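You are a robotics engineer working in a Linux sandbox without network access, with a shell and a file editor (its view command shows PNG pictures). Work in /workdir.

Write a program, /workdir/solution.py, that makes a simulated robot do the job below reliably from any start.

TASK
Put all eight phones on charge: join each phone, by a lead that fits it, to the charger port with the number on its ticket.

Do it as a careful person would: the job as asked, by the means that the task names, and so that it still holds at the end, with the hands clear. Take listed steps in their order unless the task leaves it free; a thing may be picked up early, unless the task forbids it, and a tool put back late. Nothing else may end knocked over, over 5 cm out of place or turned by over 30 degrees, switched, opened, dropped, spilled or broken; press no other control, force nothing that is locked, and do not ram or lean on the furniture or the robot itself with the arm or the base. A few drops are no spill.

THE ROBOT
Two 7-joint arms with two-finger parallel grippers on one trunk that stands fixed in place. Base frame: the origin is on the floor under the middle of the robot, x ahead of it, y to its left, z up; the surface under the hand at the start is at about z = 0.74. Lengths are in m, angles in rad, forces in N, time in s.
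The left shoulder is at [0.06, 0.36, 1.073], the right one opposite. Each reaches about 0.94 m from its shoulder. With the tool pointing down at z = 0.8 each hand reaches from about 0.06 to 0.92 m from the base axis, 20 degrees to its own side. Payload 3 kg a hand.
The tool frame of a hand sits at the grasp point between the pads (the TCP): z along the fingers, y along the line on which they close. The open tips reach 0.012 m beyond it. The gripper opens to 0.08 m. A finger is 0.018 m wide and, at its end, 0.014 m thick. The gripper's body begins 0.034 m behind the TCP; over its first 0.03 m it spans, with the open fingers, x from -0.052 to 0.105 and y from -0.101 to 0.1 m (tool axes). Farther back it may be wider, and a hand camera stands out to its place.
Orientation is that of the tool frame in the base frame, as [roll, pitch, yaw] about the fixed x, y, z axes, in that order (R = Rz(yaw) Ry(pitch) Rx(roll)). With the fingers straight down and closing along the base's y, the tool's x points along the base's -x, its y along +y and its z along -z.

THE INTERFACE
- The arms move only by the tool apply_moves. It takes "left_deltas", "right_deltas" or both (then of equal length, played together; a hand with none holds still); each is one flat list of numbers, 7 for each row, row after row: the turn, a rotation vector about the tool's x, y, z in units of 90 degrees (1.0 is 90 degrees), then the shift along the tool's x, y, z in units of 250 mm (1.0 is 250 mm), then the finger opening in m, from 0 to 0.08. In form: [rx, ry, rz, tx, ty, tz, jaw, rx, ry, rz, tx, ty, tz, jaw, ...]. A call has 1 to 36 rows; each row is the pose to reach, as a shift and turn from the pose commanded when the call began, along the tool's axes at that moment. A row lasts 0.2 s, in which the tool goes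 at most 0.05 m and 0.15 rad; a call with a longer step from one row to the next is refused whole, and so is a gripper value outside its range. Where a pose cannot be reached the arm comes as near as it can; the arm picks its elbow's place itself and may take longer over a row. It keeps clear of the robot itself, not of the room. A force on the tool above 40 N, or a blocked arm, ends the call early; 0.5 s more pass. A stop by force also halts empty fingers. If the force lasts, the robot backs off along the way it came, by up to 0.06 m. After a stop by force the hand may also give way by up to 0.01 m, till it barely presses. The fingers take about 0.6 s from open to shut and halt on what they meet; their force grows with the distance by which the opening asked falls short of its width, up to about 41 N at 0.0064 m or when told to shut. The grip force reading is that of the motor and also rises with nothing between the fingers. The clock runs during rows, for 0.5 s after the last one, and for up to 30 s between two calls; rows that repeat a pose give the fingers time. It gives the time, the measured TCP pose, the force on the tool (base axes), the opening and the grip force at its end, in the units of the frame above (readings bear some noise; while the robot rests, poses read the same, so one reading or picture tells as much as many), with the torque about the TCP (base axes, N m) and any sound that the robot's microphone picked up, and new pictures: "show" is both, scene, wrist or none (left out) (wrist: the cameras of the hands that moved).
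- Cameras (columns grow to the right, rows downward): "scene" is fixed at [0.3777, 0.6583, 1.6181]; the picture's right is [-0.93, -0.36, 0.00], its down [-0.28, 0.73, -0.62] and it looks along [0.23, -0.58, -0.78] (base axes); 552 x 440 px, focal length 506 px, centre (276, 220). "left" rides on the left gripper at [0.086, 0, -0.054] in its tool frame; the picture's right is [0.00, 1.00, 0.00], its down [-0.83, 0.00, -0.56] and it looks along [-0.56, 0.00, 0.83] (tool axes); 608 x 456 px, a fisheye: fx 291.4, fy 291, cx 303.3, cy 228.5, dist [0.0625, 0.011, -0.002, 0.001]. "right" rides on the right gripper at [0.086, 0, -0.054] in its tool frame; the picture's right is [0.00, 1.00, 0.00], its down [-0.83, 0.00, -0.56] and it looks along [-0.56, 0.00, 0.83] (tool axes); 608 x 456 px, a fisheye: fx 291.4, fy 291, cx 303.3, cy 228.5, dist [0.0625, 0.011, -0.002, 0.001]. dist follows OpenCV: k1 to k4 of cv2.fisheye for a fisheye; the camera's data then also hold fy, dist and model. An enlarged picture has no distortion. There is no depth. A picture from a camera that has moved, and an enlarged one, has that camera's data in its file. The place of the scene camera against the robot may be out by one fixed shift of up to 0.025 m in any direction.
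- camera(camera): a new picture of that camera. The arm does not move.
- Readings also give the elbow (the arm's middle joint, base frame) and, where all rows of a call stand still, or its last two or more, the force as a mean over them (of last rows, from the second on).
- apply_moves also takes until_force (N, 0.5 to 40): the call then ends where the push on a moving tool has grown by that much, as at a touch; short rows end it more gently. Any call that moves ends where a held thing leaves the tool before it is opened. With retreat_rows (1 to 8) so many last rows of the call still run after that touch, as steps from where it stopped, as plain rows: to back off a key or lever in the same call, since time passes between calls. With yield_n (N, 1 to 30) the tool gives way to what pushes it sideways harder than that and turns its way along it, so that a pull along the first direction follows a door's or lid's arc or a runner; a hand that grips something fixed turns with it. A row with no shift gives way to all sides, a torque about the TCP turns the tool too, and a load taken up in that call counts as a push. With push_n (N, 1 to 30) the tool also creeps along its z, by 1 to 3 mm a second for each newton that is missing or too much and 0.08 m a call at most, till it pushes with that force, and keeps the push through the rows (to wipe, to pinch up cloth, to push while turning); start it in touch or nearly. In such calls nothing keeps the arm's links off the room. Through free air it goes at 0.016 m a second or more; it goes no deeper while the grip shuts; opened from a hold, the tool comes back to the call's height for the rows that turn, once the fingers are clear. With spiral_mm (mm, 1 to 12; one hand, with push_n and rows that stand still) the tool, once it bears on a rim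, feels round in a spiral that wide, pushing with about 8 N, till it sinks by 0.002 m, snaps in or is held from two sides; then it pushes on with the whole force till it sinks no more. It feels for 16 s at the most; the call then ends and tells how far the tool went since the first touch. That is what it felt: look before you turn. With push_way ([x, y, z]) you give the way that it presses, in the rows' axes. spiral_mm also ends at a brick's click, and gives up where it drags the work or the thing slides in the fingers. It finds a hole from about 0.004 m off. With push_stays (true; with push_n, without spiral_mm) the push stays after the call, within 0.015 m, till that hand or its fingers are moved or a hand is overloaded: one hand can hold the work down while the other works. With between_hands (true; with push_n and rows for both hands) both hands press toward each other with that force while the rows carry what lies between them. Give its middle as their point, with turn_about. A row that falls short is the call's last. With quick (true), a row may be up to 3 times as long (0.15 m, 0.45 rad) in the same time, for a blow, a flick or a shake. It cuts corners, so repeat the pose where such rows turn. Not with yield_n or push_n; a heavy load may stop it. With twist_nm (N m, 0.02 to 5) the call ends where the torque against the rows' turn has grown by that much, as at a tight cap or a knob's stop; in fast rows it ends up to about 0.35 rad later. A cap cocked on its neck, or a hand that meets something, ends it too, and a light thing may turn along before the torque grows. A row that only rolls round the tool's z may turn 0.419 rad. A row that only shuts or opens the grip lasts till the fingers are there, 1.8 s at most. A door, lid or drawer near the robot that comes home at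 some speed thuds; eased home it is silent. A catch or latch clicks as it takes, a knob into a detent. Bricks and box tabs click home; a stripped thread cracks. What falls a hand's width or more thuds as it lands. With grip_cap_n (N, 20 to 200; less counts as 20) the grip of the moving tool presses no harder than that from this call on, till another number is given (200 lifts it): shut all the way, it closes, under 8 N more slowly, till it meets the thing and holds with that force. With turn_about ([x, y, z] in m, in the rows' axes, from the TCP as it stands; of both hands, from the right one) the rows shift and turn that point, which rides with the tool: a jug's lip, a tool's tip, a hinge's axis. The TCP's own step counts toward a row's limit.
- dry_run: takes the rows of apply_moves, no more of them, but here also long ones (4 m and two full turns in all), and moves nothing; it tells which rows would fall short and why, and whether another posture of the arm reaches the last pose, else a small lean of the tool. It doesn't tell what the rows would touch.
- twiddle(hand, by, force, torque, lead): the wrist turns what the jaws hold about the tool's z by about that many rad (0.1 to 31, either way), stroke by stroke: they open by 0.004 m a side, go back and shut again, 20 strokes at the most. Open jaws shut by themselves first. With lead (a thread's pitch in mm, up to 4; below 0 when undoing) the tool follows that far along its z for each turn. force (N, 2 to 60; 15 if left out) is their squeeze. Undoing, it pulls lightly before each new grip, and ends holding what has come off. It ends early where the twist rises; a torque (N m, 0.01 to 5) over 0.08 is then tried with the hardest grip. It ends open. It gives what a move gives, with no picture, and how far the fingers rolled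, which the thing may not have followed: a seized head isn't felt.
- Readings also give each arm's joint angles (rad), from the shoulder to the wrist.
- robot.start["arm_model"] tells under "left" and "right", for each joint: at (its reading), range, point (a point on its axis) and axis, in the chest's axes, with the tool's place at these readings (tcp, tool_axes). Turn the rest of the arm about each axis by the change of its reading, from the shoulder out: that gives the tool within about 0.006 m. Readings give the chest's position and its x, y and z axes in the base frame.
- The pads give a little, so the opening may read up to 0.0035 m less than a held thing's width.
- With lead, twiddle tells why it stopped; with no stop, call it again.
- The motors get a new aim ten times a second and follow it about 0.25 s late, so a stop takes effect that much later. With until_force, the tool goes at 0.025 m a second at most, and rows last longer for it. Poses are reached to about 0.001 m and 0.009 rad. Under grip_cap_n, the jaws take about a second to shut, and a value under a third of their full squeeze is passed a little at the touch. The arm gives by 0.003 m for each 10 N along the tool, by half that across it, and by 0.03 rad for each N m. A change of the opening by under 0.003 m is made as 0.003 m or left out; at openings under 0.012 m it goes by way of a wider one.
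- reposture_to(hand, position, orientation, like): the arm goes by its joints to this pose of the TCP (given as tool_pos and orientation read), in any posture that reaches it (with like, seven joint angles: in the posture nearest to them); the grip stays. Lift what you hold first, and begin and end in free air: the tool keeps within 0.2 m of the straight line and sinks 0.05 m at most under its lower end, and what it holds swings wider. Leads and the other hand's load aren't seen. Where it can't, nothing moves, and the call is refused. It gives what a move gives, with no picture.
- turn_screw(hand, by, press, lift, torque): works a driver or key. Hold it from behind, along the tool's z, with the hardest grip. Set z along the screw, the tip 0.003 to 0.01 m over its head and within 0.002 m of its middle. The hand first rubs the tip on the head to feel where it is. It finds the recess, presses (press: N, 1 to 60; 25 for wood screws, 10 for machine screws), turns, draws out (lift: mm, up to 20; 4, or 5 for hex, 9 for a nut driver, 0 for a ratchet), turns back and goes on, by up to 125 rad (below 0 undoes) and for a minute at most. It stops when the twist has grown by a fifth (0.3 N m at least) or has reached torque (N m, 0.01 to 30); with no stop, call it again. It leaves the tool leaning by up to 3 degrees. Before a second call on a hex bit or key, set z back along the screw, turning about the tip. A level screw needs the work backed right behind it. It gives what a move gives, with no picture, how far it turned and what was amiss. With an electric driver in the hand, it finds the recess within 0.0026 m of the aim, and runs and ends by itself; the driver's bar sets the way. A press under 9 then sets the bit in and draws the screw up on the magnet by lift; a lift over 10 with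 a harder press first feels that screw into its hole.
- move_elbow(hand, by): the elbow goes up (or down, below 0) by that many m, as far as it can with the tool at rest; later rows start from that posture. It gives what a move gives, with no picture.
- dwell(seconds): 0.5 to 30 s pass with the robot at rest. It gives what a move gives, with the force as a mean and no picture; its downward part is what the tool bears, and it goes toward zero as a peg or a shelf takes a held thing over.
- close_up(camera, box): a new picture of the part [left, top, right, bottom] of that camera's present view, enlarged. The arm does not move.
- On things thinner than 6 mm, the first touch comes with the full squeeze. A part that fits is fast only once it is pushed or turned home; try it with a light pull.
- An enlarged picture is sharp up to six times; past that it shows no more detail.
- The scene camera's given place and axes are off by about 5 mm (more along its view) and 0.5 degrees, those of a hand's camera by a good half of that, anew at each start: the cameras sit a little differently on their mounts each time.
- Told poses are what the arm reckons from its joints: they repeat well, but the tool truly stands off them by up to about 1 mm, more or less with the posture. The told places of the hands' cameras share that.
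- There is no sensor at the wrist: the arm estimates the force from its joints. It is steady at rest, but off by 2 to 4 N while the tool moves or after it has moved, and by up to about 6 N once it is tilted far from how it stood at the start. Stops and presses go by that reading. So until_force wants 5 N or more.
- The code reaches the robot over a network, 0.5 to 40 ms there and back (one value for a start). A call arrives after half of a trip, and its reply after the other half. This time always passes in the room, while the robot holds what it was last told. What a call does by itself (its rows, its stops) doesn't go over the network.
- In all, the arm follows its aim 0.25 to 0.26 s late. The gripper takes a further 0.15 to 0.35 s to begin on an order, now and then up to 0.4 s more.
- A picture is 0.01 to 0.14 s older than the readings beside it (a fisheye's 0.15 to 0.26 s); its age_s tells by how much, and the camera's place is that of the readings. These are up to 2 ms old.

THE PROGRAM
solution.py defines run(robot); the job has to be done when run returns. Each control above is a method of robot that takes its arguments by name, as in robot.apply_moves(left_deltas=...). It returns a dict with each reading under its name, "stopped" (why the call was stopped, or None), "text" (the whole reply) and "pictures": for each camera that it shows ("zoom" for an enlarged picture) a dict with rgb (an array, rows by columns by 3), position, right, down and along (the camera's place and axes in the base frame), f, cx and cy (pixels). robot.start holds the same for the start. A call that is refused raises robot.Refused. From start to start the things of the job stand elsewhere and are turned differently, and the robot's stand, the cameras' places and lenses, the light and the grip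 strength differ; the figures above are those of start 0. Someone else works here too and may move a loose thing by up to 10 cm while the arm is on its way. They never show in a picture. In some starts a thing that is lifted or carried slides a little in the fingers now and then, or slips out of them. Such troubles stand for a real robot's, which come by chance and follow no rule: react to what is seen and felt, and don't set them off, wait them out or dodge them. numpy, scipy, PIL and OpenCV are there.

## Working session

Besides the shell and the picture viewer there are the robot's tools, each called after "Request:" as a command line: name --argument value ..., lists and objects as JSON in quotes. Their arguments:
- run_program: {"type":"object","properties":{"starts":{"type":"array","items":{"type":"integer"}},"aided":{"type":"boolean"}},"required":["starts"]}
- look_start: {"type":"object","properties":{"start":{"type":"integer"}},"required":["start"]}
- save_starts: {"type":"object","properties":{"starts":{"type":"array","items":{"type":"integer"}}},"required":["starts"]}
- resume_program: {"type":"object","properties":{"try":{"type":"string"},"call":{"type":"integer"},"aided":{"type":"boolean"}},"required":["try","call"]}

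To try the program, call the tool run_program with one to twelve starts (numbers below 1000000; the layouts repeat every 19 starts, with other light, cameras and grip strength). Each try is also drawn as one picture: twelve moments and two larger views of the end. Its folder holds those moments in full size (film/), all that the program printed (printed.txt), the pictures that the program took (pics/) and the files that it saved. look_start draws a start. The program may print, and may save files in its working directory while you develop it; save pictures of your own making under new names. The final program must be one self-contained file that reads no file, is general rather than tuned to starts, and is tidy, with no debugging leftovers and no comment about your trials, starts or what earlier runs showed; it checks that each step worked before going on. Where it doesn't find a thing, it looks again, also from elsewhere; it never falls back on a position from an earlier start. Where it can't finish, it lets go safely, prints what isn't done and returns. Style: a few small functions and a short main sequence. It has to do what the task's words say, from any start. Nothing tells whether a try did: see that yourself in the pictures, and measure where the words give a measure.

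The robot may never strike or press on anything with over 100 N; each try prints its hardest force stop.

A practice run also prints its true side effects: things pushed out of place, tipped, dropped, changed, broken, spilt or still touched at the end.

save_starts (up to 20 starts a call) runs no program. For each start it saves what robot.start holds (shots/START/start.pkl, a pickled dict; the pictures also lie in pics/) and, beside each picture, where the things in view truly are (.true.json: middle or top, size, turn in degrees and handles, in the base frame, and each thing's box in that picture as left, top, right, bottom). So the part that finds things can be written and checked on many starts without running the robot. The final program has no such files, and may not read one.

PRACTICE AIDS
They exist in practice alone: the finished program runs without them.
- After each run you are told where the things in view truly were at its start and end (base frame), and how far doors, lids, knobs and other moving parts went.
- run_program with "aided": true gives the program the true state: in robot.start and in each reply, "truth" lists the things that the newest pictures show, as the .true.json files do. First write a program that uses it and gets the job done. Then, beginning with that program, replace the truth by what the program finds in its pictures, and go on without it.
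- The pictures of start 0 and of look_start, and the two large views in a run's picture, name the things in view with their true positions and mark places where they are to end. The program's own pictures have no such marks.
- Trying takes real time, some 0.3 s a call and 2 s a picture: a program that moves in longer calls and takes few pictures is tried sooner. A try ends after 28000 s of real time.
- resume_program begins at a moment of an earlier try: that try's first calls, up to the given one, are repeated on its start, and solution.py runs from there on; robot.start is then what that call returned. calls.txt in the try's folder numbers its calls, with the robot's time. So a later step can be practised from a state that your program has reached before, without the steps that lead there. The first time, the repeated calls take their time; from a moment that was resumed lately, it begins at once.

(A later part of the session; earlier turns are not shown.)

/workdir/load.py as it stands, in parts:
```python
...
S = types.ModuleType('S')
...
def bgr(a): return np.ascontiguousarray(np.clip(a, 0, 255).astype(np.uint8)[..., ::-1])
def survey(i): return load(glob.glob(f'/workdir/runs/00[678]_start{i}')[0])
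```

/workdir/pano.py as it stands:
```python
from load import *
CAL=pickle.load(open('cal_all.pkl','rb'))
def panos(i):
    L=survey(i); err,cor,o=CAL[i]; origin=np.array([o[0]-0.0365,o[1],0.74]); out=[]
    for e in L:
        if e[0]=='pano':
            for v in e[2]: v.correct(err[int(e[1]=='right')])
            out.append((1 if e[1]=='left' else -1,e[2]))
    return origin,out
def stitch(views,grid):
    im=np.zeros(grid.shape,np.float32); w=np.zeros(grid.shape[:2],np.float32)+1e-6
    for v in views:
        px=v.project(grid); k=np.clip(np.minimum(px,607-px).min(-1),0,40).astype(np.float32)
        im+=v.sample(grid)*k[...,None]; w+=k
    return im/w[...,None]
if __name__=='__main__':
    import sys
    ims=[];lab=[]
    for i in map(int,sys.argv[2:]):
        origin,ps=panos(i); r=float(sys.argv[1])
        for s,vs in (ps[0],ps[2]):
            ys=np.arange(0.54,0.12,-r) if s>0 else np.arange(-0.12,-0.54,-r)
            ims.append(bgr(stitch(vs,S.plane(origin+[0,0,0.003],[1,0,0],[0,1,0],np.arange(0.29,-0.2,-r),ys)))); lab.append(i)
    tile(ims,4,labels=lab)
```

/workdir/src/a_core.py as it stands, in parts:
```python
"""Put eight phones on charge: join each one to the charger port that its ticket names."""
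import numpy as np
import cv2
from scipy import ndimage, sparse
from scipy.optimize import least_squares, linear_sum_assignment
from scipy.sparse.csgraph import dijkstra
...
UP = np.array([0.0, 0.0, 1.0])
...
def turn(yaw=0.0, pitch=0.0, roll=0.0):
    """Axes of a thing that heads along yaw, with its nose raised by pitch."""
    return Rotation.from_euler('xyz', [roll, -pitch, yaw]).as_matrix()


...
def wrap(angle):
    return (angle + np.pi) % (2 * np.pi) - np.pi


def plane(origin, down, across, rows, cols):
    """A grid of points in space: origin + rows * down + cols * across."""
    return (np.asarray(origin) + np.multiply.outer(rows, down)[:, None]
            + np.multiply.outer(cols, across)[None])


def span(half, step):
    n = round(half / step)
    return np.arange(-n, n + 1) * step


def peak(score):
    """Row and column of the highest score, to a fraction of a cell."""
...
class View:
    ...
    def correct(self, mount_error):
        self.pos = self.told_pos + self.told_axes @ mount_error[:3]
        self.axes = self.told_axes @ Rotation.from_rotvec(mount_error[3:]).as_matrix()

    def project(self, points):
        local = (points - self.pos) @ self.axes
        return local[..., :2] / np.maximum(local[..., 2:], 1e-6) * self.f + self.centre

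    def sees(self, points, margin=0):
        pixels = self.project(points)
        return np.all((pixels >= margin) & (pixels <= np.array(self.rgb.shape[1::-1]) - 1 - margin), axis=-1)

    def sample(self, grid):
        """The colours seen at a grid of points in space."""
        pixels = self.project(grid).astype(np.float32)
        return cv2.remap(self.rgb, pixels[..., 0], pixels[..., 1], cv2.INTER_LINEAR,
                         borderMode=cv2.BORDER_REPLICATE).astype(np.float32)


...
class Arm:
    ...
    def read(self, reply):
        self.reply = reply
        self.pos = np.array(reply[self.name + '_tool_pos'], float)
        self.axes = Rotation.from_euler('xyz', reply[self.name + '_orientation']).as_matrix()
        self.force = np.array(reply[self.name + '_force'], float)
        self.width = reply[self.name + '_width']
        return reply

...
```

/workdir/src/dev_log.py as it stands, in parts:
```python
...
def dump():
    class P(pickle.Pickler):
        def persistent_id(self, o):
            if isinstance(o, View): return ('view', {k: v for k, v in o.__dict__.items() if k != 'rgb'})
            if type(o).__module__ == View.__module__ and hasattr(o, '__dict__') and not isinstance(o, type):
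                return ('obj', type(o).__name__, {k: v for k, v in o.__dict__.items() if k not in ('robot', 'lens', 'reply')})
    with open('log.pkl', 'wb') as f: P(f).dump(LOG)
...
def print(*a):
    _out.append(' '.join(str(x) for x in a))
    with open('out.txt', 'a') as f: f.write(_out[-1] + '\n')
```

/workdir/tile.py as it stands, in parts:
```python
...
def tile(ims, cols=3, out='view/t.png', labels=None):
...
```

View /workdir/view/t.png

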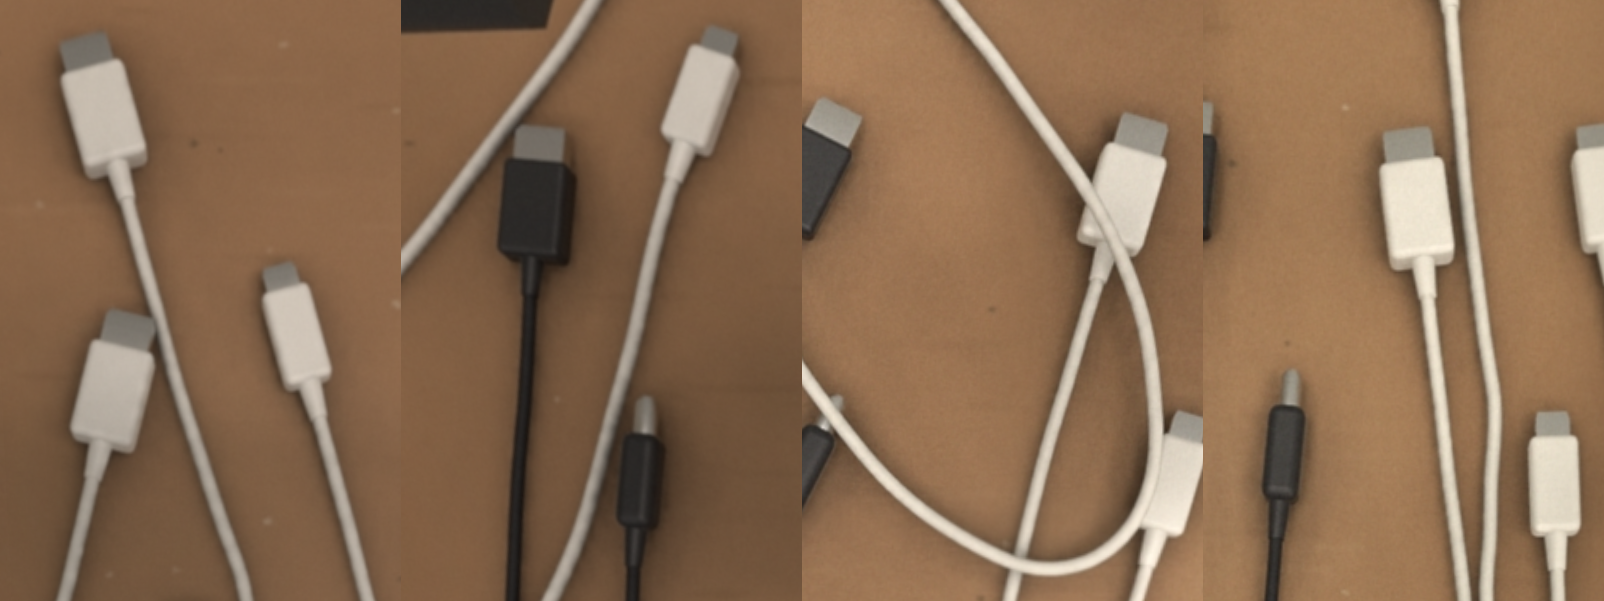

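View /workdir/view/u.png

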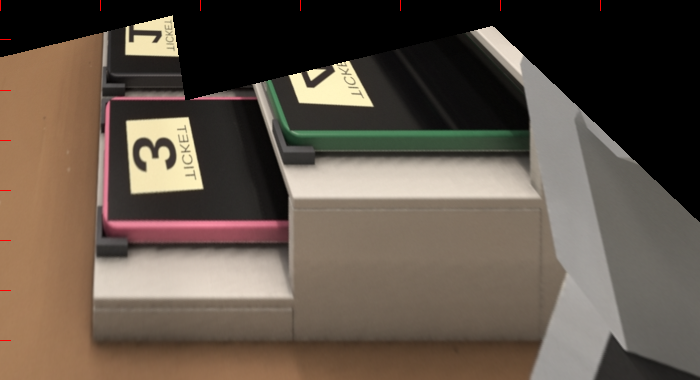

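```bash
cd /workdir
cat > src/c_plugs.py <<'E'

# ---------------------------------------------------------------- plugs on the table

Kind = namedtuple('Kind', 'name shade width height tip tip_width tip_height')
WHITE, BLACK, METAL = range(3)
KINDS = [Kind('A', WHITE, 0.016, 0.008, 0.009, 0.012, 0.0045), Kind('C', WHITE, 0.012, 0.007, 0.0066, 0.0083, 0.0025),
         Kind('A', BLACK, 0.016, 0.008, 0.009, 0.012, 0.0045), Kind('round', BLACK, 0.01, 0.01, 0.009, 0.0055, 0.0055)]
BODY, RELIEF = 0.012, 0.009     # half the length of a plug's body; the length of the sleeve behind it


class Plug:
    """A plug with the middle of its body at pos, pointing along heading."""

    def __init__(self, kind, x, y, heading):
        self.kind, self.heading, self.axes = kind, wrap(heading), turn(heading)
        self.pos = np.array([x, y, kind.height / 2])
        self.tail = self.pos - (BODY + RELIEF) * self.axes[:, 0]

    def parts(self):
        """The shade and the corners of its sleeve, tip and body."""
        k = self.kind
        boxes = [(k.shade, -BODY - RELIEF, -BODY, 0.005, 0.004), (METAL, BODY, BODY + k.tip, k.tip_width, k.tip_height),
                 (k.shade, -BODY, BODY, k.width, k.height * (0.45 if k.name == 'round' else 0.8))]
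        return [(shade, self.pos + np.array(list(product((a, b), (-w / 2, w / 2), (-h / 2, h / 2)))) @ self.axes.T)
                for shade, a, b, w, h in boxes]


def ramp(value, low, high):
    return np.clip((value - low) / (high - low), 0, 1)


class Map:
    """Pictures from one place laid out on the table's level, and what is white, black or metal there."""
    LEVEL = 0.003

    def __init__(self, views, low, high, step):
        self.eye, self.low, self.step = views[0].pos, np.array(low), step
        self.grid = plane([0, 0, self.LEVEL], [1, 0, 0], [0, 1, 0], *(np.arange(a, b, step) for a, b in zip(low, high)))
        weights = [np.float32(ramp(view.inset(self.grid), 0, 40))[..., None] for view in views]
        self.rgb = sum(view.sample(self.grid) * w for view, w in zip(views, weights)) / (sum(weights) + 1e-6)
        smooth = cv2.GaussianBlur(self.rgb, (0, 0), 0.5) + 8
        top = (sum(weights)[..., 0] > 0) & on_table(self.grid)
        ratio = smooth / np.median(smooth[top], axis=0)
        tint = np.log(ratio[..., 2] / ratio[..., 0])
        self.bare = (1 - ramp(tint, 0.1, 0.35)) * ramp(ratio[..., 0], 0.35, 0.55)
        share = [cv2.blur(a, (round(0.08 / step),) * 2) for a in (self.bare * top * ratio[..., 1], self.bare * top)]
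        light = ratio[..., 1] * (share[1] + 0.01) / (share[0] + 0.01)
        self.light = light
        white, black = ramp(light, 1.2, 1.55), 1 - ramp(light, 0.5, 0.75)
        metal = ramp(light, 0.5, 0.75) * (1 - 0.8 * ramp(light, 1.4, 1.8))
        self.shades = np.array([white, black, metal]) * (1 - self.bare)
        self.odds = np.float32(np.where(top, 2 * self.shades - 1 - self.bare, -0.3))

    def cells(self, points):
        """Where points in space show in the map, as row and column."""
        rays = points - self.eye
        return (self.eye[:2] + rays[..., :2] * (self.LEVEL - self.eye[2]) / rays[..., 2:] - self.low) / self.step

    def fit(self, plug):
        """How well the map bears out this plug, in square cm."""
        parts = [(shade, self.cells(corners)) for shade, corners in plug.parts()]
        points = np.vstack([cells for _, cells in parts])
        low, high = np.int32(points.min(0)) - 1, np.int32(points.max(0)) + 3
        if np.any(low < 0) or np.any(high > self.bare.shape):
            return -9.0
        fine = np.full((high - low) * 4, 3, np.uint8)
        for shade, cells in parts:
            cv2.fillConvexPoly(fine, cv2.convexHull(np.int32(((cells - low) * 4 + 1.5)[:, ::-1] * 16)), shade, shift=4)
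        return sum(weight * np.sum(cv2.resize(np.float32(fine == shade), None, fx=0.25, fy=0.25, interpolation=cv2.INTER_AREA)
                                   * self.odds[shade, low[0]:high[0], low[1]:high[1]])
                   for shade, weight in ((plug.kind.shade, 1), (METAL, 2))) * (self.step * 100) ** 2

    def refine(self, plug):
        """The plug of this kind that fits the map best near the given one."""
        start, unit = np.array([*plug.pos[:2], plug.heading]), np.array([0.0015, 0.0015, 0.1])
        best = minimize(lambda x: -self.fit(Plug(plug.kind, *(start + x * unit))), np.zeros(3), method='Nelder-Mead',
                        options={'initial_simplex': np.vstack([np.zeros(3), np.eye(3)]), 'xatol': 0.04, 'fatol': 1})
        plug = Plug(plug.kind, *(start + best.x * unit))
        plug.score = -best.fun
        return plug

    def plugs(self):
        """All plugs that show in the map."""
        shrink = round(0.0015 / self.step)
        step = shrink * self.step
        odds = [cv2.blur(layer, (shrink, shrink))[::shrink, ::shrink] for layer in self.odds]
        window = plane([0, 0], [1, 0], [0, 1], span(0.024, step), span(0.024, step))
        headings, found = np.arange(36) * np.pi / 18, []
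        for kinds in (KINDS[:2], KINDS[2:]):
            small, scores = kinds[1], []
            for heading in headings:
                along, across = np.moveaxis(window @ turn(heading)[:2, :2], -1, 0)
                masks = [(abs(along) < BODY) & (abs(across) < small.width / 2),
                         (abs(along - BODY - 0.004) < 0.003) & (abs(across) < small.tip_width / 2)]
                scores.append(sum(cv2.filter2D(odds[shade], -1, np.float32(mask / mask.sum()))
                                  for shade, mask in zip((small.shade, METAL), masks)))
            best, which = np.max(scores, axis=0), np.argmax(scores, axis=0)
            for row, col in np.argwhere((best > 0.3) & (best == ndimage.maximum_filter(best, 7))):
                x, y = self.low + np.array([row, col]) * step
                found += [self.refine(Plug(kind, x, y, headings[which[row, col]])) for kind in kinds]
        kept = []
        for plug in sorted(found, key=lambda p: -p.score):
            if plug.score > 0.5 and all(np.linalg.norm(plug.pos - other.pos) > 0.011 for other in kept):
                kept.append(plug)
        return kept


def on_table(points, margin=0.0):
    """Whether points lie over the table's free top."""
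    x, y = points[..., 0], abs(points[..., 1])
    return (x > -0.116 + margin) & (x < 0.293 - margin) & (y < 0.485 - margin) & ((y > 0.19 + margin) | (x < -0.006 - margin))
E
python - <<'E'
import re
p='/workdir/src/a_core.py'; s=open(p).read()
s=s.replace("import numpy as np\n","from collections import namedtuple\nfrom itertools import product\n\nimport numpy as np\n",1).replace("least_squares, linear_sum_assignment","least_squares, linear_sum_assignment, minimize")
s=s.replace('''    def sees(self, points, margin=0):
        pixels = self.project(points)
        return np.all((pixels >= margin) & (pixels <= np.array(self.rgb.shape[1::-1]) - 1 - margin), axis=-1)
''','''    def inset(self, points):
        """How many pixels inside the picture's border points show."""
        pixels = self.project(points)
        return np.minimum(pixels, np.array(self.rgb.shape[1::-1]) - 1 - pixels).min(axis=-1)

    def sees(self, points, margin=0):
        return self.inset(points) >= margin
''')
open(p,'w').write(s)
E
cat > dplugs.py <<'E'
from pano import *
import time
def old_map(i,k,step=0.0005):
    o,ps=panos(i); s,vs=ps[k]
    for v in vs: v.pos=v.pos-o
    return S.Map(vs,[-0.2,0.12 if s>0 else -0.54],[0.3,0.54 if s>0 else -0.12],step)
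def draw(m,plugs=(),paths=(),scale=0.5,marks=()):
    im=bgr(m.rgb)
    for p in plugs:
        for sh,c in p.parts():
            cv2.polylines(im,[cv2.convexHull(np.int32(m.cells(c)[:,::-1]*16))],True,{'A':(0,0,255),'C':(0,255,0),'round':(255,255,0)}[p.kind.name],max(1,int(0.8/scale)),cv2.LINE_AA,4)
    for k,q in enumerate(paths):
        cv2.polylines(im,[np.int32((q[:,:2]-m.low)[:,::-1]/m.step*16)],False,[(0,0,255),(0,200,0),(255,0,0),(255,0,255),(0,255,255),(255,255,0)][k%6],max(1,int(0.8/scale)),cv2.LINE_AA,4)
    for q in marks: cv2.circle(im,tuple(int(a) for a in (np.array(q[:2])-m.low)[::-1]/m.step),int(4/scale),(0,255,255),max(1,int(1/scale)))
    im=np.ascontiguousarray(cv2.resize(im,None,fx=scale,fy=scale,interpolation=cv2.INTER_AREA)[::-1,::-1])
    for p in plugs:
        r,c=m.cells(p.pos)*scale; cv2.putText(im,'%.1f'%getattr(p,'score',0),(int(im.shape[1]-c+10),int(im.shape[0]-r)),0,0.4,(0,255,255),1)
    return im
if __name__=='__main__':
    import sys
    ims=[]
    for i in map(int,sys.argv[1:]):
        for k in (0,2):
            t=time.time(); m=old_map(i,k); ps=m.plugs(); print(i,k,len(ps),round(time.time()-t,1),[(p.kind.name,round(p.score,1)) for p in ps]); ims.append(draw(m,ps))
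    tile(ims,4)
E
python dplugs.py 0 1 2 3
```

```text
0 0 13 1.7 [('A', np.float64(9.0)), ('A', np.float64(8.5)), ('A', np.float64(5.9)), ('A', np.float64(5.3)), ('A', np.float64(5.2)), ('C', np.float64(4.8)), ('C', np.float64(3.9)), ('C', np.float64(3.7)), ('C', np.float64(3.2)), ('round', np.float64(1.3)), ('C', np.float64(1.0)), ('A', np.float64(0.6)), ('A', np.float64(0.6))]
0 2 16 1.9 [('A', np.float64(8.9)), ('A', np.float64(8.5)), ('A', np.float64(8.5)), ('A', np.float64(8.2)), ('A', np.float64(4.9)), ('A', np.float64(4.7)), ('C', np.float64(3.8)), ('C', np.float64(3.7)), ('A', np.float64(3.1)), ('C', np.float64(2.7)), ('A', np.float64(2.7)), ('round', np.float64(2.6)), ('A', np.float64(1.3)), ('round', np.float64(1.2)), ('A', np.float64(0.6)), ('A', np.float64(0.5))]
1 0 13 1.5 [('A', np.float64(8.5)), ('A', np.float64(8.4)), ('A', np.float64(8.1)), ('A', np.float64(5.4)), ('A', np.float64(5.3)), ('A', np.float64(4.7)), ('C', np.float64(4.7)), ('C', np.float64(3.8)), ('C', np.float64(3.7)), ('C', np.float64(3.3)), ('round', np.float64(2.4)), ('C', np.float64(1.7)), ('A', np.float64(0.7))]
1 2 16 1.7 [('A', np.float64(8.5)), ('A', np.float64(8.5)), ('A', np.float64(8.2)), ('A', np.float64(5.7)), ('A', np.float64(5.1)), ('A', np.float64(4.8)), ('C', np.float64(4.6)), ('C', np.float64(4.5)), ('A', np.float64(4.1)), ('C', np.float64(3.7)), ('A', np.float64(3.7)), ('C', np.float64(3.3)), ('A', np.float64(2.9)), ('A', np.float64(2.4)), ('round', np.float64(0.6)), ('A', np.float64(0.5))]
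2 0 10 1.2 [('A', np.float64(6.6)), ('A', np.float64(5.7)), ('A', np.float64(5.2)), ('A', np.float64(5.0)), ('A', np.float64(5.0)), ('A', np.float64(4.8)), ('C', np.float64(3.7)), ('C', np.float64(3.6)), ('C', np.float64(3.6)), ('C', np.float64(1.6))]
2 2 12 1.3 [('A', np.float64(8.0)), ('A', np.float64(5.6)), ('round', np.float64(5.2)), ('A', np.float64(5.0)), ('A', np.float64(4.8)), ('round', np.float64(4.6)), ('A', np.float64(3.9)), ('C', np.float64(3.8)), ('A', np.float64(3.5)), ('C', np.float64(3.4)), ('C', np.float64(3.1)), ('round', np.float64(0.8))]
3 0 14 1.4 [('A', np.float64(9.0)), ('A', np.float64(8.2)), ('A', np.float64(8.0)), ('A', np.float64(5.6)), ('A', np.float64(5.5)), ('A', np.float64(5.5)), ('C', np.float64(3.8)), ('C', np.float64(3.7)), ('C', np.float64(3.5)), ('round', np.float64(2.8)), ('A', np.float64(2.5)), ('A', np.float64(1.2)), ('round', np.float64(1.1)), ('A', np.float64(0.6))]
3 2 11 1.2 [('A', np.float64(7.9)), ('A', np.float64(5.7)), ('A', np.float64(5.6)), ('C', np.float64(5.1)), ('A', np.float64(5.0)), ('A', np.float64(4.2)), ('C', np.float64(4.1)), ('round', np.float64(3.8)), ('A', np.float64(3.0)), ('C', np.float64(2.9)), ('A', np.float64(2.3))]
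```

View /workdir/view/t.png

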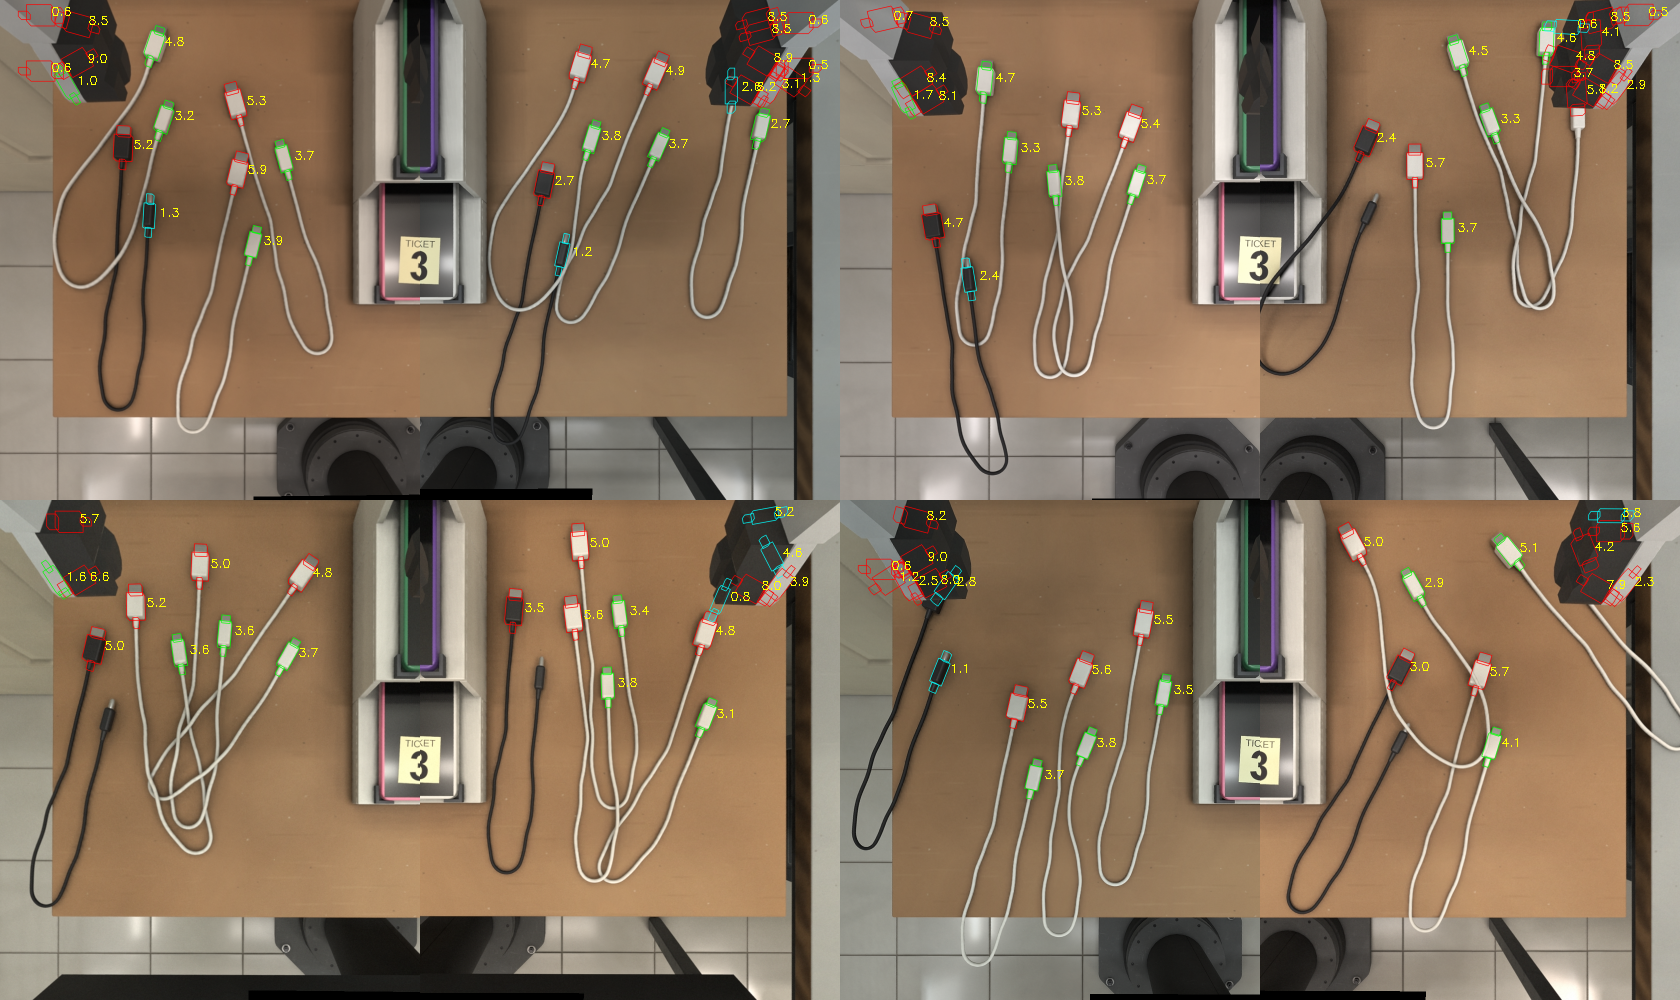

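```bash
cd /workdir && cat > /tmp/a.py <<'E'
import sys; sys.path.insert(0,'/workdir')
from dplugs import *
ims=[]
for i,k in ((0,0),(1,2),(2,2),(3,2),(7,0),(12,2)):
    m=old_map(i,k)
    smooth = cv2.GaussianBlur(m.rgb, (0, 0), 0.5) + 8
    top=S.on_table(m.grid); ratio=smooth/np.median(smooth[top],axis=0); tint=np.log(ratio[...,2]/ratio[...,0])
    sel=top&(m.grid[...,0]<0.19)
    H,_,_=np.histogram2d(np.log(m.light[sel]),tint[sel],[300,240],[[-1.5,1.5],[-0.3,0.9]])
    im=cv2.applyColorMap(np.uint8(np.clip(np.log1p(H)*45,0,255))[::-1],cv2.COLORMAP_INFERNO)
    cv2.line(im,(60,0),(60,300),(80,80,80)); cv2.line(im,(0,150),(240,150),(80,80,80))
    ims.append(im); print(i,np.median(m.rgb[top],axis=0))
    if i in(2,3,7):
        ims.append(cv2.resize(np.uint8(m.shades.transpose(1,2,0)*255)[400:1000][::-1,::-1],None,fx=.5,fy=.5))
tile(ims,3)
E
python /tmp/a.py
```

```text
0 [135.9999 100.9999  71.9999]
1 [149.4999 115.2447  85.9999]
2 [161.6806 122.9999  85.9999]
3 [161.9998 121.9999  87.9999]
7 [128.9999 102.9999  74.9999]
12 [160.9312 125.9999  93.9999]
```

View /workdir/view/t.png

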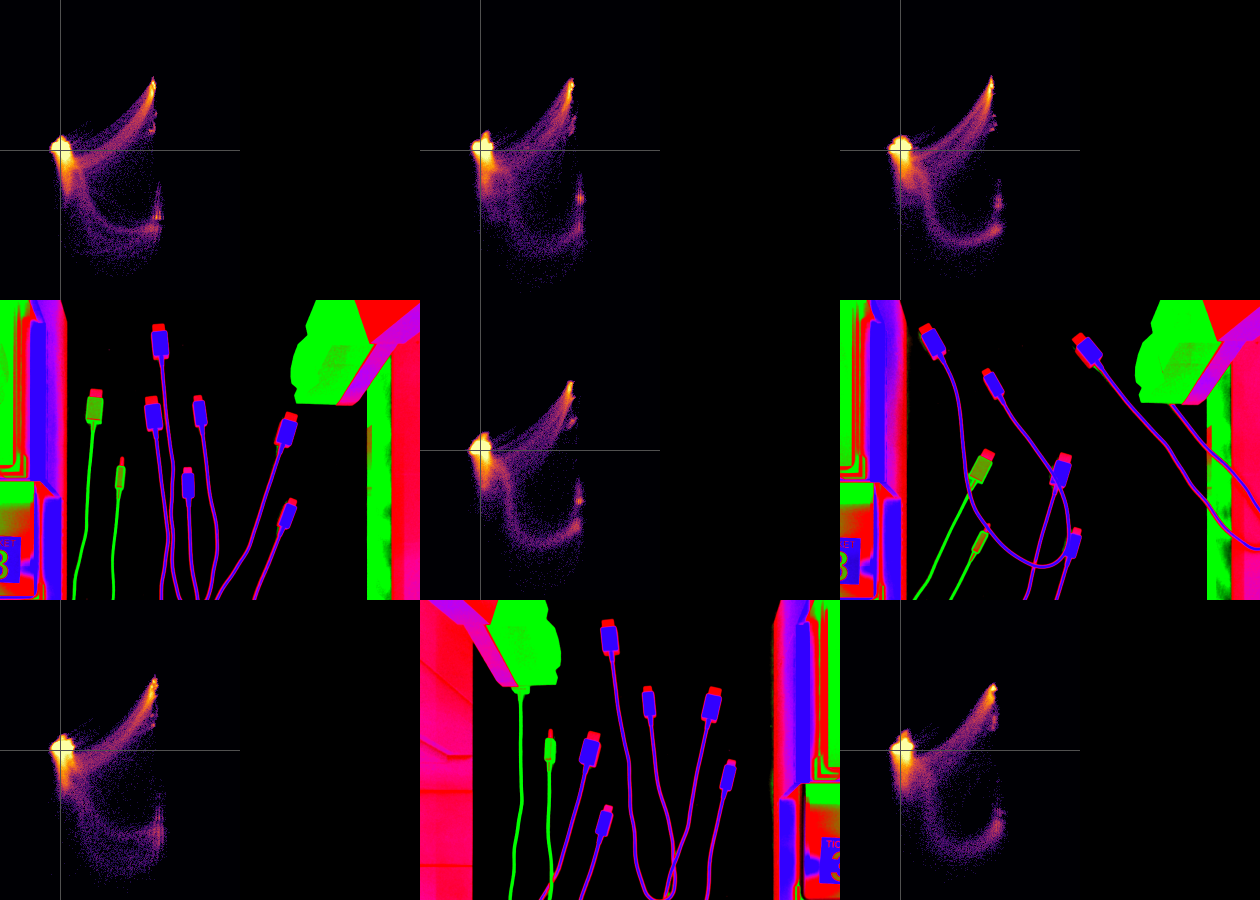

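```bash
cd /workdir && python - <<'E'
p='/workdir/src/c_plugs.py'; s=open(p).read()
a=s.index("        tint = np.log("); b=s.index("    def cells")
s=s[:a]+'''        tint = np.log(ratio[..., 2] / ratio[..., 0])
        wood = np.float32(top & (abs(tint) < 0.05))
        local = [cv2.blur(a, (round(0.08 / step),) * 2) + 0.01 for a in (wood * ratio[..., 1], wood)]
        self.light = light = ratio[..., 1] * local[1] / local[0]
        self.covered = np.maximum(ramp(tint - np.clip(0.22 * light, 0.14, 0.31), -0.08, 0.08), 1 - ramp(light, 0.4, 0.55))
        shades = [ramp(light, 1.0, 1.5), 1 - ramp(light, 0.75, 1.0), ramp(light, 0.65, 0.9) * (1 - 0.7 * ramp(light, 1.45, 1.8))]
        self.odds = np.float32(np.where(top, 2 * np.array(shades) * self.covered - 1, -0.3))

'''+s[b:]
s=s.replace("self.bare.shape","self.light.shape")
open(p,'w').write(s)
p='/workdir/dplugs.py'; s=open(p).read()
s=s.replace("[(p.kind.name,round(p.score,1)) for p in ps]","' '.join(p.kind.name[0]+'%.1f'%p.score for p in ps)")
s=s.replace("    return S.Map(vs,","    return mask_fingers(S.Map(vs,").replace("-0.12],step)\n","-0.12],step))\n")
s=s.replace("def old_map","def mask_fingers(m):\n    m.odds[:,(m.grid[...,0]>0.19)&(abs(m.grid[...,1])>0.41)]=-0.3\n    return m\ndef old_map")
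open(p,'w').write(s)
E
python dplugs.py 0 1 2 3 4 5 6 7 8 9 10 11 12 13 14 15 16 17 18; python dplugs.py 4 5 6 7 >/dev/null
```

```text
0 0 8 1.2 A6.6 A6.4 A6.0 A5.4 C4.2 C4.1 C4.0 r3.3
0 2 7 1.1 A6.5 A5.6 A5.6 C4.1 C4.1 r3.6 C3.2
1 0 9 1.2 A6.3 A6.0 A6.0 A5.5 C4.2 C4.0 C3.9 r3.9 r1.3
1 2 8 1.3 A6.3 A6.1 A5.3 C4.1 C3.9 C3.6 r3.0 C1.4
2 0 9 1.2 A6.6 A5.9 A5.7 A5.4 C4.1 C4.1 C4.0 r3.0 C0.5
2 2 8 1.2 A6.4 A6.2 A5.8 A5.7 C4.2 C3.9 C3.7 r2.9
3 0 7 1.0 A6.2 A6.2 A6.0 C4.1 C4.1 C4.0 r3.2
3 2 7 1.1 A6.5 A6.2 A5.8 C5.4 C4.4 C3.7 r2.8
4 0 8 1.1 A6.6 A6.0 A5.7 C4.0 C4.0 C4.0 r2.8 r0.8
4 2 8 1.1 A5.8 A5.4 A4.7 C4.0 C3.8 C3.3 r3.2 r1.0
5 0 6 1.1 A6.6 A6.5 A6.0 C4.3 C4.1 C3.9
5 2 8 1.1 A6.5 A5.9 A5.8 A5.6 C4.1 C4.0 C3.8 r3.2
6 0 8 1.3 A6.5 A6.4 A6.1 A4.8 C4.2 C4.2 C4.1 r2.9
6 2 8 1.3 A6.6 A6.3 A6.0 A5.8 C4.2 C4.1 C3.9 r3.5
7 0 10 1.2 A6.2 A6.1 A5.8 C4.2 C4.1 C4.1 r3.0 r2.0 r1.7 C0.6
7 2 8 1.1 A6.3 A6.1 A5.9 A5.7 C4.1 C4.0 C3.6 r3.1
8 0 8 1.0 A6.3 A6.1 A6.1 C4.2 C4.2 C4.0 r3.2 C0.7
8 2 7 1.3 A6.4 A6.2 A5.9 C4.1 C4.1 C3.8 r3.0
9 0 8 1.1 A6.4 A5.7 A5.6 C4.4 C4.1 C3.9 r3.0 r0.9
9 2 8 1.2 A6.2 A5.6 A5.6 A4.4 C4.0 C3.9 C3.5 r3.0
10 0 10 1.2 A6.0 A5.7 A5.2 C3.9 C3.8 C3.6 r3.1 r2.1 r1.9 A0.5
10 2 7 1.2 A6.1 A6.1 A5.6 C4.0 C4.0 C3.9 r2.6
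11 0 7 1.2 A6.0 A5.6 C4.0 C3.9 C3.9 r2.9 r2.4
11 2 8 1.1 A6.4 A5.7 A5.5 A5.5 C4.0 C3.9 C3.8 r3.0
12 0 8 1.1 A6.3 A6.3 A5.9 A5.8 C4.2 C4.0 C3.9 r2.4
12 2 8 1.2 A6.2 A6.2 A6.1 A5.8 C4.4 C4.0 C3.9 r2.8
13 0 9 1.2 A5.8 A5.8 A5.7 C4.2 C4.1 C4.0 r3.9 r3.1 C0.7
13 2 8 1.1 A6.6 A6.2 A6.0 A5.5 C4.1 C3.9 C3.6 r3.1
14 0 9 1.2 A6.1 A6.0 A5.4 C4.2 C4.0 C3.4 r3.0 r1.8 r1.6
14 2 8 1.2 A6.5 A6.0 A6.0 C4.2 C4.1 r3.2 r1.9 r1.6
15 0 9 1.2 A5.9 A5.9 A5.8 C4.1 C4.1 C3.9 A2.5 r2.4 r0.9
15 2 8 1.3 A6.5 A5.9 A5.6 C4.2 C4.1 C3.7 r3.3 C1.0
16 0 8 1.2 A6.4 A6.1 A6.1 A6.1 C4.1 C4.1 C3.9 r2.9
16 2 7 1.3 A5.8 A5.7 A4.8 C4.0 C3.6 C3.2 r2.8
17 0 8 1.1 A6.2 A6.1 A5.7 C4.1 C4.0 C4.0 A3.0 r2.9
17 2 8 1.1 A6.2 A6.1 A6.1 A5.5 C4.2 C4.1 C4.0 r3.0
18 0 9 1.2 A6.6 A6.4 A6.0 A5.5 C4.2 C4.0 C4.0 r3.0 C1.2
18 2 8 1.0 A6.3 A6.1 A5.7 A5.6 C4.0 C4.0 C3.6 r3.3
```

View /workdir/view/t.png

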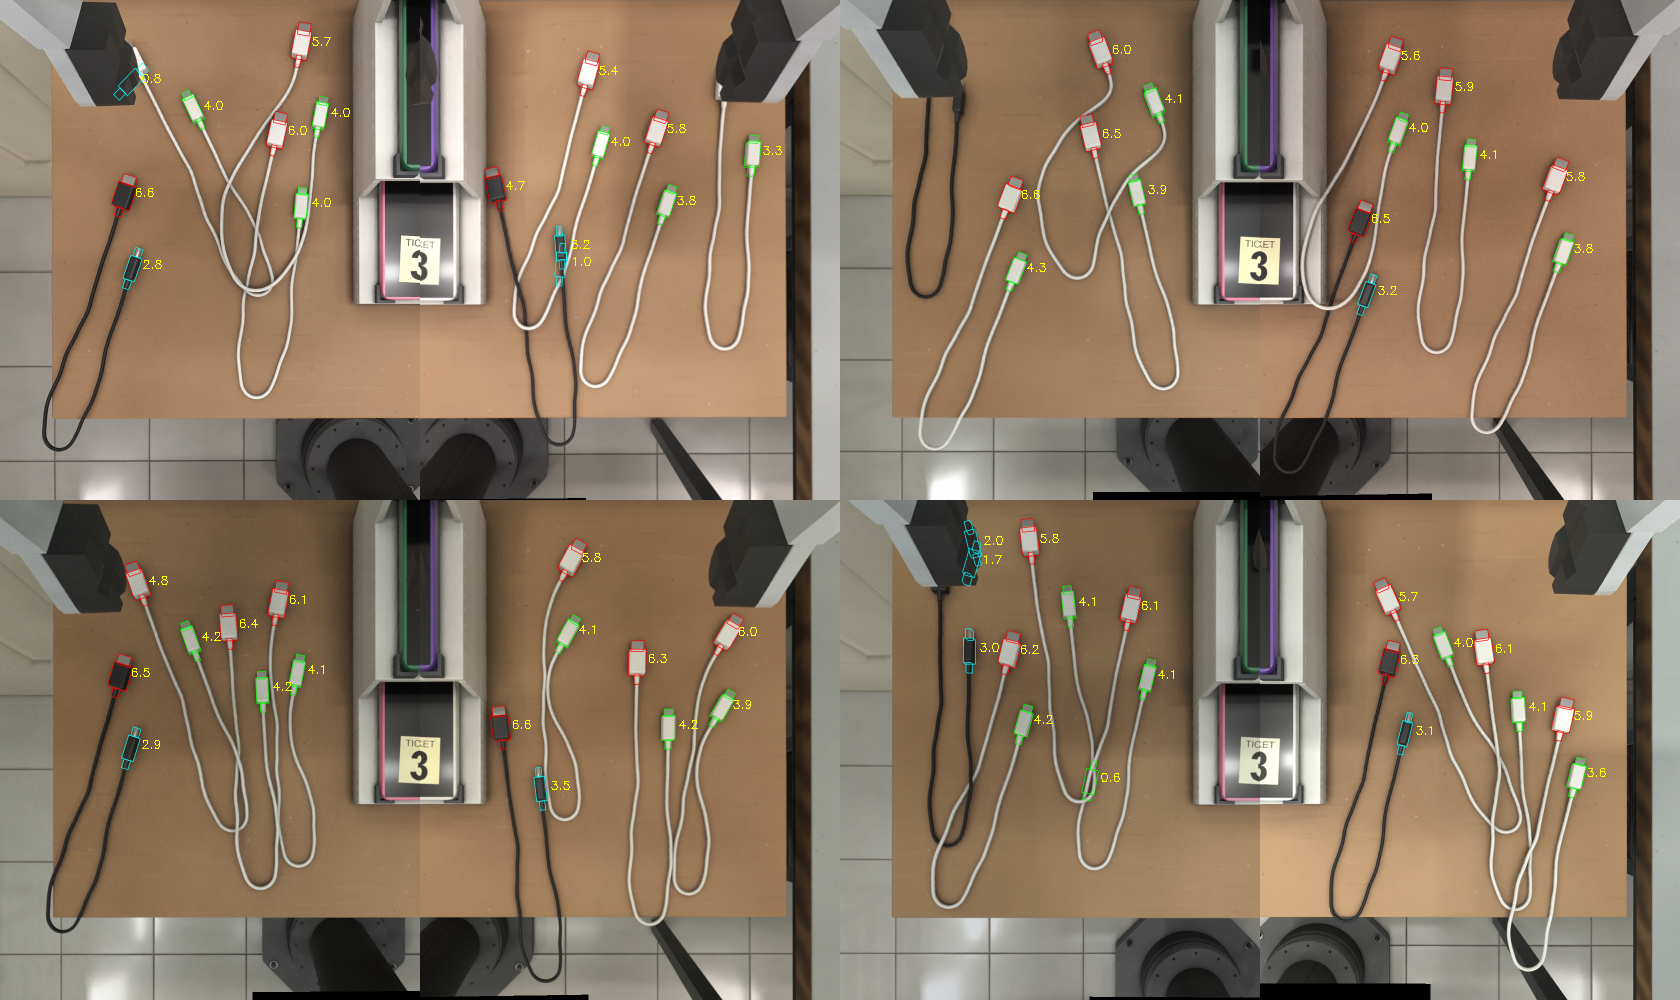

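```bash
cd /workdir && cat > /tmp/a.py <<'E'
import sys; sys.path.insert(0,'/workdir')
from pano import *
rows=[]
for i in range(19):
    L=survey(i); err,cor,o=CAL[i]; origin=np.array([o[0]-0.0365,o[1],0.74])
    vs=[]
    for e in L:
        if e[0]=='cal': e[2].correct(err[int(e[1]=='right')]); vs.append(e[2])
    ims=[]
    for k in range(8):
        c=cor[k]; v=vs[0] if k%4<2 else vs[6]
        a=(c[1]+c[2]-c[0]-c[3])/4; b=(c[2]+c[3]-c[0]-c[1])/4
        g=S.plane(c.mean(0),-a,-b,np.linspace(-1,1,48),np.linspace(-1,1,48))
        ims.append(bgr(v.sample(g)))
    g=S.plane(origin+[0.245,0,0.15],[-1,0,0],[0,-1,0],np.linspace(-.035,.035,48),np.linspace(-.15,.15,206))
    ims.append(bgr(vs[0].sample(g)))
    rows.append(np.hstack(ims))
tile(rows,2)
E
python /tmp/a.py
```

```text
(no output)
```

View /workdir/view/t.png

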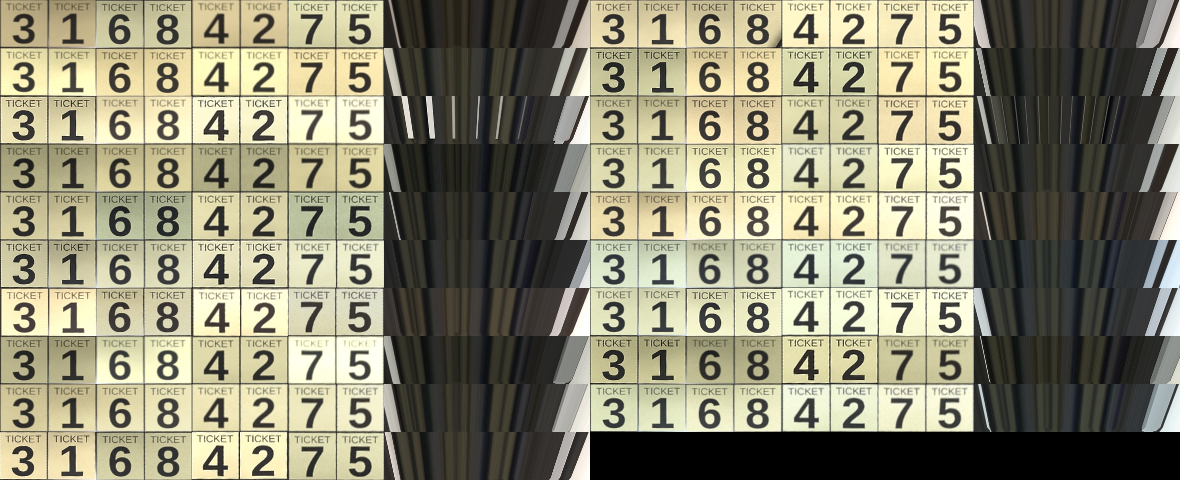

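```bash
cd /workdir && cat >> src/b_rack.py <<'E'


def glyph(ink):
    """The largest mark in a picture, cut out and scaled for comparing."""
    labels, _ = ndimage.label(ink)
    rows, cols = np.nonzero(labels == np.argmax(np.bincount(labels[labels > 0])))
    mark = np.float32(ink[rows.min():rows.max() + 1, cols.min():cols.max() + 1])
    mark = cv2.GaussianBlur(cv2.resize(mark, (16, 24), interpolation=cv2.INTER_AREA), (0, 0), 1.0)
    return ((mark - mark.mean()) / np.linalg.norm(mark - mark.mean())).ravel()


def ticket_glyph(view, corners):
    up, left = (corners[1] + corners[2]) / 2 - corners.mean(0), (corners[2] + corners[3]) / 2 - corners.mean(0)
    grey = view.sample(plane(corners.mean(0), -up, -left, np.linspace(-0.55, 0.92, 74), span(0.7, 0.02))).mean(-1)
    return glyph(grey < np.mean(np.percentile(grey, [5, 90])))


def digit_likeness(glyphs):
    """How like each of the digits 1 to 8 each glyph is."""
    digits = [glyph(np.array(ImageFont.load_default(80).getmask(str(n))).reshape(ImageFont.load_default(80).getmask(str(n)).size[::-1]) > 128) for n in range(1, 9)]
    return np.array(glyphs) @ np.array(digits).T


PORT_SIZES = {'C': (0.0099, 0.0037), 'round': (0.0069, 0.0069), 'A': (0.0139, 0.0063)}


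def find_port(view, guess, name):
    """The middle of a port of this kind on the upright face through guess, and how plainly it shows."""
    step, (width, height) = 0.0001, PORT_SIZES[name]
    face = np.log(view.sample(plane(guess, UP, [0, 1, 0], span(0.014, step), span(0.014, step))).min(-1) + 15)
    y, z = np.meshgrid(span(0.009, step), span(0.009, step))
    beside, above = abs(y) - width / 2, abs(z) - height / 2
    outside = np.hypot(y, z) - width / 2 if name == 'round' else np.maximum(beside, above)
    edge = outside * np.exp(-0.5 * (outside / 0.0003) ** 2)
    score = 1
    for side in ((beside > above) & (y > 0), (beside > above) & (y < 0), (beside <= above) & (z > 0), (beside <= above) & (z < 0)):
        bright, dark = np.maximum(edge * side, 0), np.maximum(-edge * side, 0)
        kernel = np.float32(bright / bright.sum() - dark / dark.sum())
        score = score * np.maximum(cv2.matchTemplate(face, kernel, cv2.TM_CCORR), 0) ** 0.25
    row, col = (peak(score) - 50) * step
    return guess + [0, col, row], score.max()
E
cat > /tmp/a.py <<'E'
import sys; sys.path.insert(0,'/workdir')
from pano import *
from PIL import ImageFont
S.ImageFont=ImageFont
G=[];res={}
for i in range(19):
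    L=survey(i); err,cor,o=CAL[i]; origin=np.array([o[0]-0.0365,o[1],0.74])
    vs=[]
    for e in L:
        if e[0] in('cal','port'): e[2].correct(err[int(e[1]=='right')])
        if e[0]=='cal': vs.append(e[2])
        if e[0]=='port':
            P=np.array(e[4])
            if e[3]=='ch':
                for y in np.sign(P[1])*np.array([.048,.08,.112]):
                    p,s=S.find_port(e[2],origin+[P[0],y,P[2]],'A'); res.setdefault(('ch',round(y,3)),[]).append([*(p-origin)[1:]*1000,s,0])
            else:
                r=[S.find_port(e[2],origin+P+[0,0,.001],k) for k in('C','round')]; b=int(r[1][1]>r[0][1])
                res.setdefault((e[3],P[1]),[]).append([*(r[b][0]-origin)[1:]*1000,r[0][1],r[1][1]])
    G.append([S.ticket_glyph(vs[0] if k%4<2 else vs[6],cor[k]) for k in range(8)])
np.set_printoptions(precision=2)
for k,v in res.items(): v=np.array(v); print(k,'mean',v.mean(0),'min',v.min(0),'max',v.max(0))
G=np.array(G); pickle.dump(G,open('/tmp/G.pkl','wb'))
order=np.argsort([3,1,6,8,4,2,7,5])
print(S.digit_likeness(G.mean(0)[order]))
for font in (0,2):
  D=[]
  for n in range(1,9):
    im=np.zeros((100,100),np.uint8); cv2.putText(im,str(n),(15,85),font,3,255,10); D.append(S.glyph(im>0))
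  print(G.mean(0)[order]@np.array(D).T)
E
python /tmp/a.py
```

```text
('low', np.float64(0.132)) mean [131.85  29.37   0.82   0.22] min [131.42  28.95   0.73   0.19] max [132.43  30.18   0.91   0.25]
('low', np.float64(0.044)) mean [44.04 29.37  0.71  0.1 ] min [43.49 28.74  0.63  0.04] max [44.63 29.97  0.8   0.17]
('up', np.float64(0.044)) mean [43.76 81.72  0.09  0.35] min [42.89 81.12  0.06  0.2 ] max [44.11 82.36  0.12  0.52]
('up', np.float64(0.132)) mean [131.84  79.12   0.46   0.15] min [131.26  78.38   0.34   0.09] max [132.62  79.64   0.69   0.22]
('ch', np.float64(0.048)) mean [ 46.32 133.72   0.02   0.  ] min [ 43. 131.   0.   0.] max [ 53.   139.67   0.11   0.  ]
('ch', np.float64(0.08)) mean [ 75.79 132.34   0.01   0.  ] min [ 75. 131.   0.   0.] max [ 80.   140.65   0.07   0.  ]
('ch', np.float64(0.112)) mean [110.2  134.73   0.03   0.  ] min [107. 131.   0.   0.] max [112.3  137.73   0.11   0.  ]
('low', np.float64(-0.132)) mean [-132.21   29.2     0.93    0.31] min [-132.69   28.6     0.64    0.21] max [-131.79   29.95    1.1     0.33]
('low', np.float64(-0.044)) mean [-44.26  31.72   0.08   0.37] min [-44.78  30.96   0.06   0.26] max [-43.61  32.55   0.09   0.49]
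('up', np.float64(-0.044)) mean [-44.08  79.08   0.46   0.11] min [-44.57  78.28   0.24   0.03] max [-43.56  79.61   0.56   0.19]
('up', np.float64(-0.132)) mean [-132.01   79.21    0.56    0.16] min [-132.67   78.5     0.45    0.06] max [-131.46   79.99    0.75    0.21]
('ch', np.float64(-0.048)) mean [-47.45 134.18   0.02   0.  ] min [-53. 131.   0.   0.] max [-43.   140.71   0.06   0.  ]
('ch', np.float64(-0.08)) mean [-79.92 133.98   0.04   0.  ] min [-85. 131.   0.   0.] max [-75.   137.78   0.12   0.  ]
('ch', np.float64(-0.112)) mean [-113.95  134.92    0.02    0.  ] min [-117.  131.    0.    0.] max [-110.46  141.      0.09    0.  ]
[[-0.28  0.25 -0.03 -0.24 -0.13 -0.32  0.13 -0.25]
 [ 0.15  0.77  0.51 -0.23 -0.06 -0.07  0.39  0.25]
 [ 0.47  0.37  0.88 -0.01  0.31  0.31  0.18  0.59]
 [ 0.06 -0.29 -0.07  0.91 -0.19 -0.03 -0.09 -0.08]
 [ 0.11 -0.    0.48 -0.18  0.87  0.62 -0.06  0.49]
 [ 0.08 -0.1   0.44  0.07  0.59  0.79 -0.24  0.63]
 [-0.01  0.38  0.15 -0.15 -0.17 -0.23  0.89 -0.1 ]
 [ 0.23  0.12  0.72  0.09  0.45  0.6  -0.08  0.89]]
[[-0.16  0.48  0.13  0.09  0.06 -0.19  0.2  -0.13]
 [ 0.06  0.93  0.27 -0.36  0.06 -0.07  0.42  0.18]
 [ 0.41  0.5   0.65 -0.26  0.45  0.38  0.28  0.61]
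 [ 0.3  -0.17  0.1   0.72 -0.1   0.07 -0.04  0.03]
 [-0.01  0.04  0.52 -0.24  0.87  0.74 -0.04  0.66]
 [-0.01 -0.01  0.35 -0.02  0.56  0.95 -0.2   0.74]
 [-0.07  0.46  0.24 -0.12 -0.09 -0.21  0.96 -0.06]
 [ 0.1   0.2   0.37 -0.15  0.47  0.69 -0.04  0.89]]
[[ 0.04  0.54  0.25  0.04  0.1  -0.16  0.29 -0.09]
 [ 0.02  0.91  0.19 -0.25  0.04 -0.12  0.44  0.16]
 [ 0.33  0.52  0.66 -0.07  0.5   0.36  0.27  0.65]
 [ 0.29 -0.11  0.19  0.81  0.01  0.19 -0.06  0.16]
 [-0.07  0.01  0.53 -0.23  0.86  0.66 -0.08  0.59]
 [-0.12 -0.02  0.36 -0.02  0.6   0.95 -0.22  0.77]
 [-0.02  0.46  0.23 -0.05 -0.07 -0.21  0.96 -0.06]
 [-0.03  0.18  0.35 -0.05  0.48  0.67 -0.07  0.9 ]]
```

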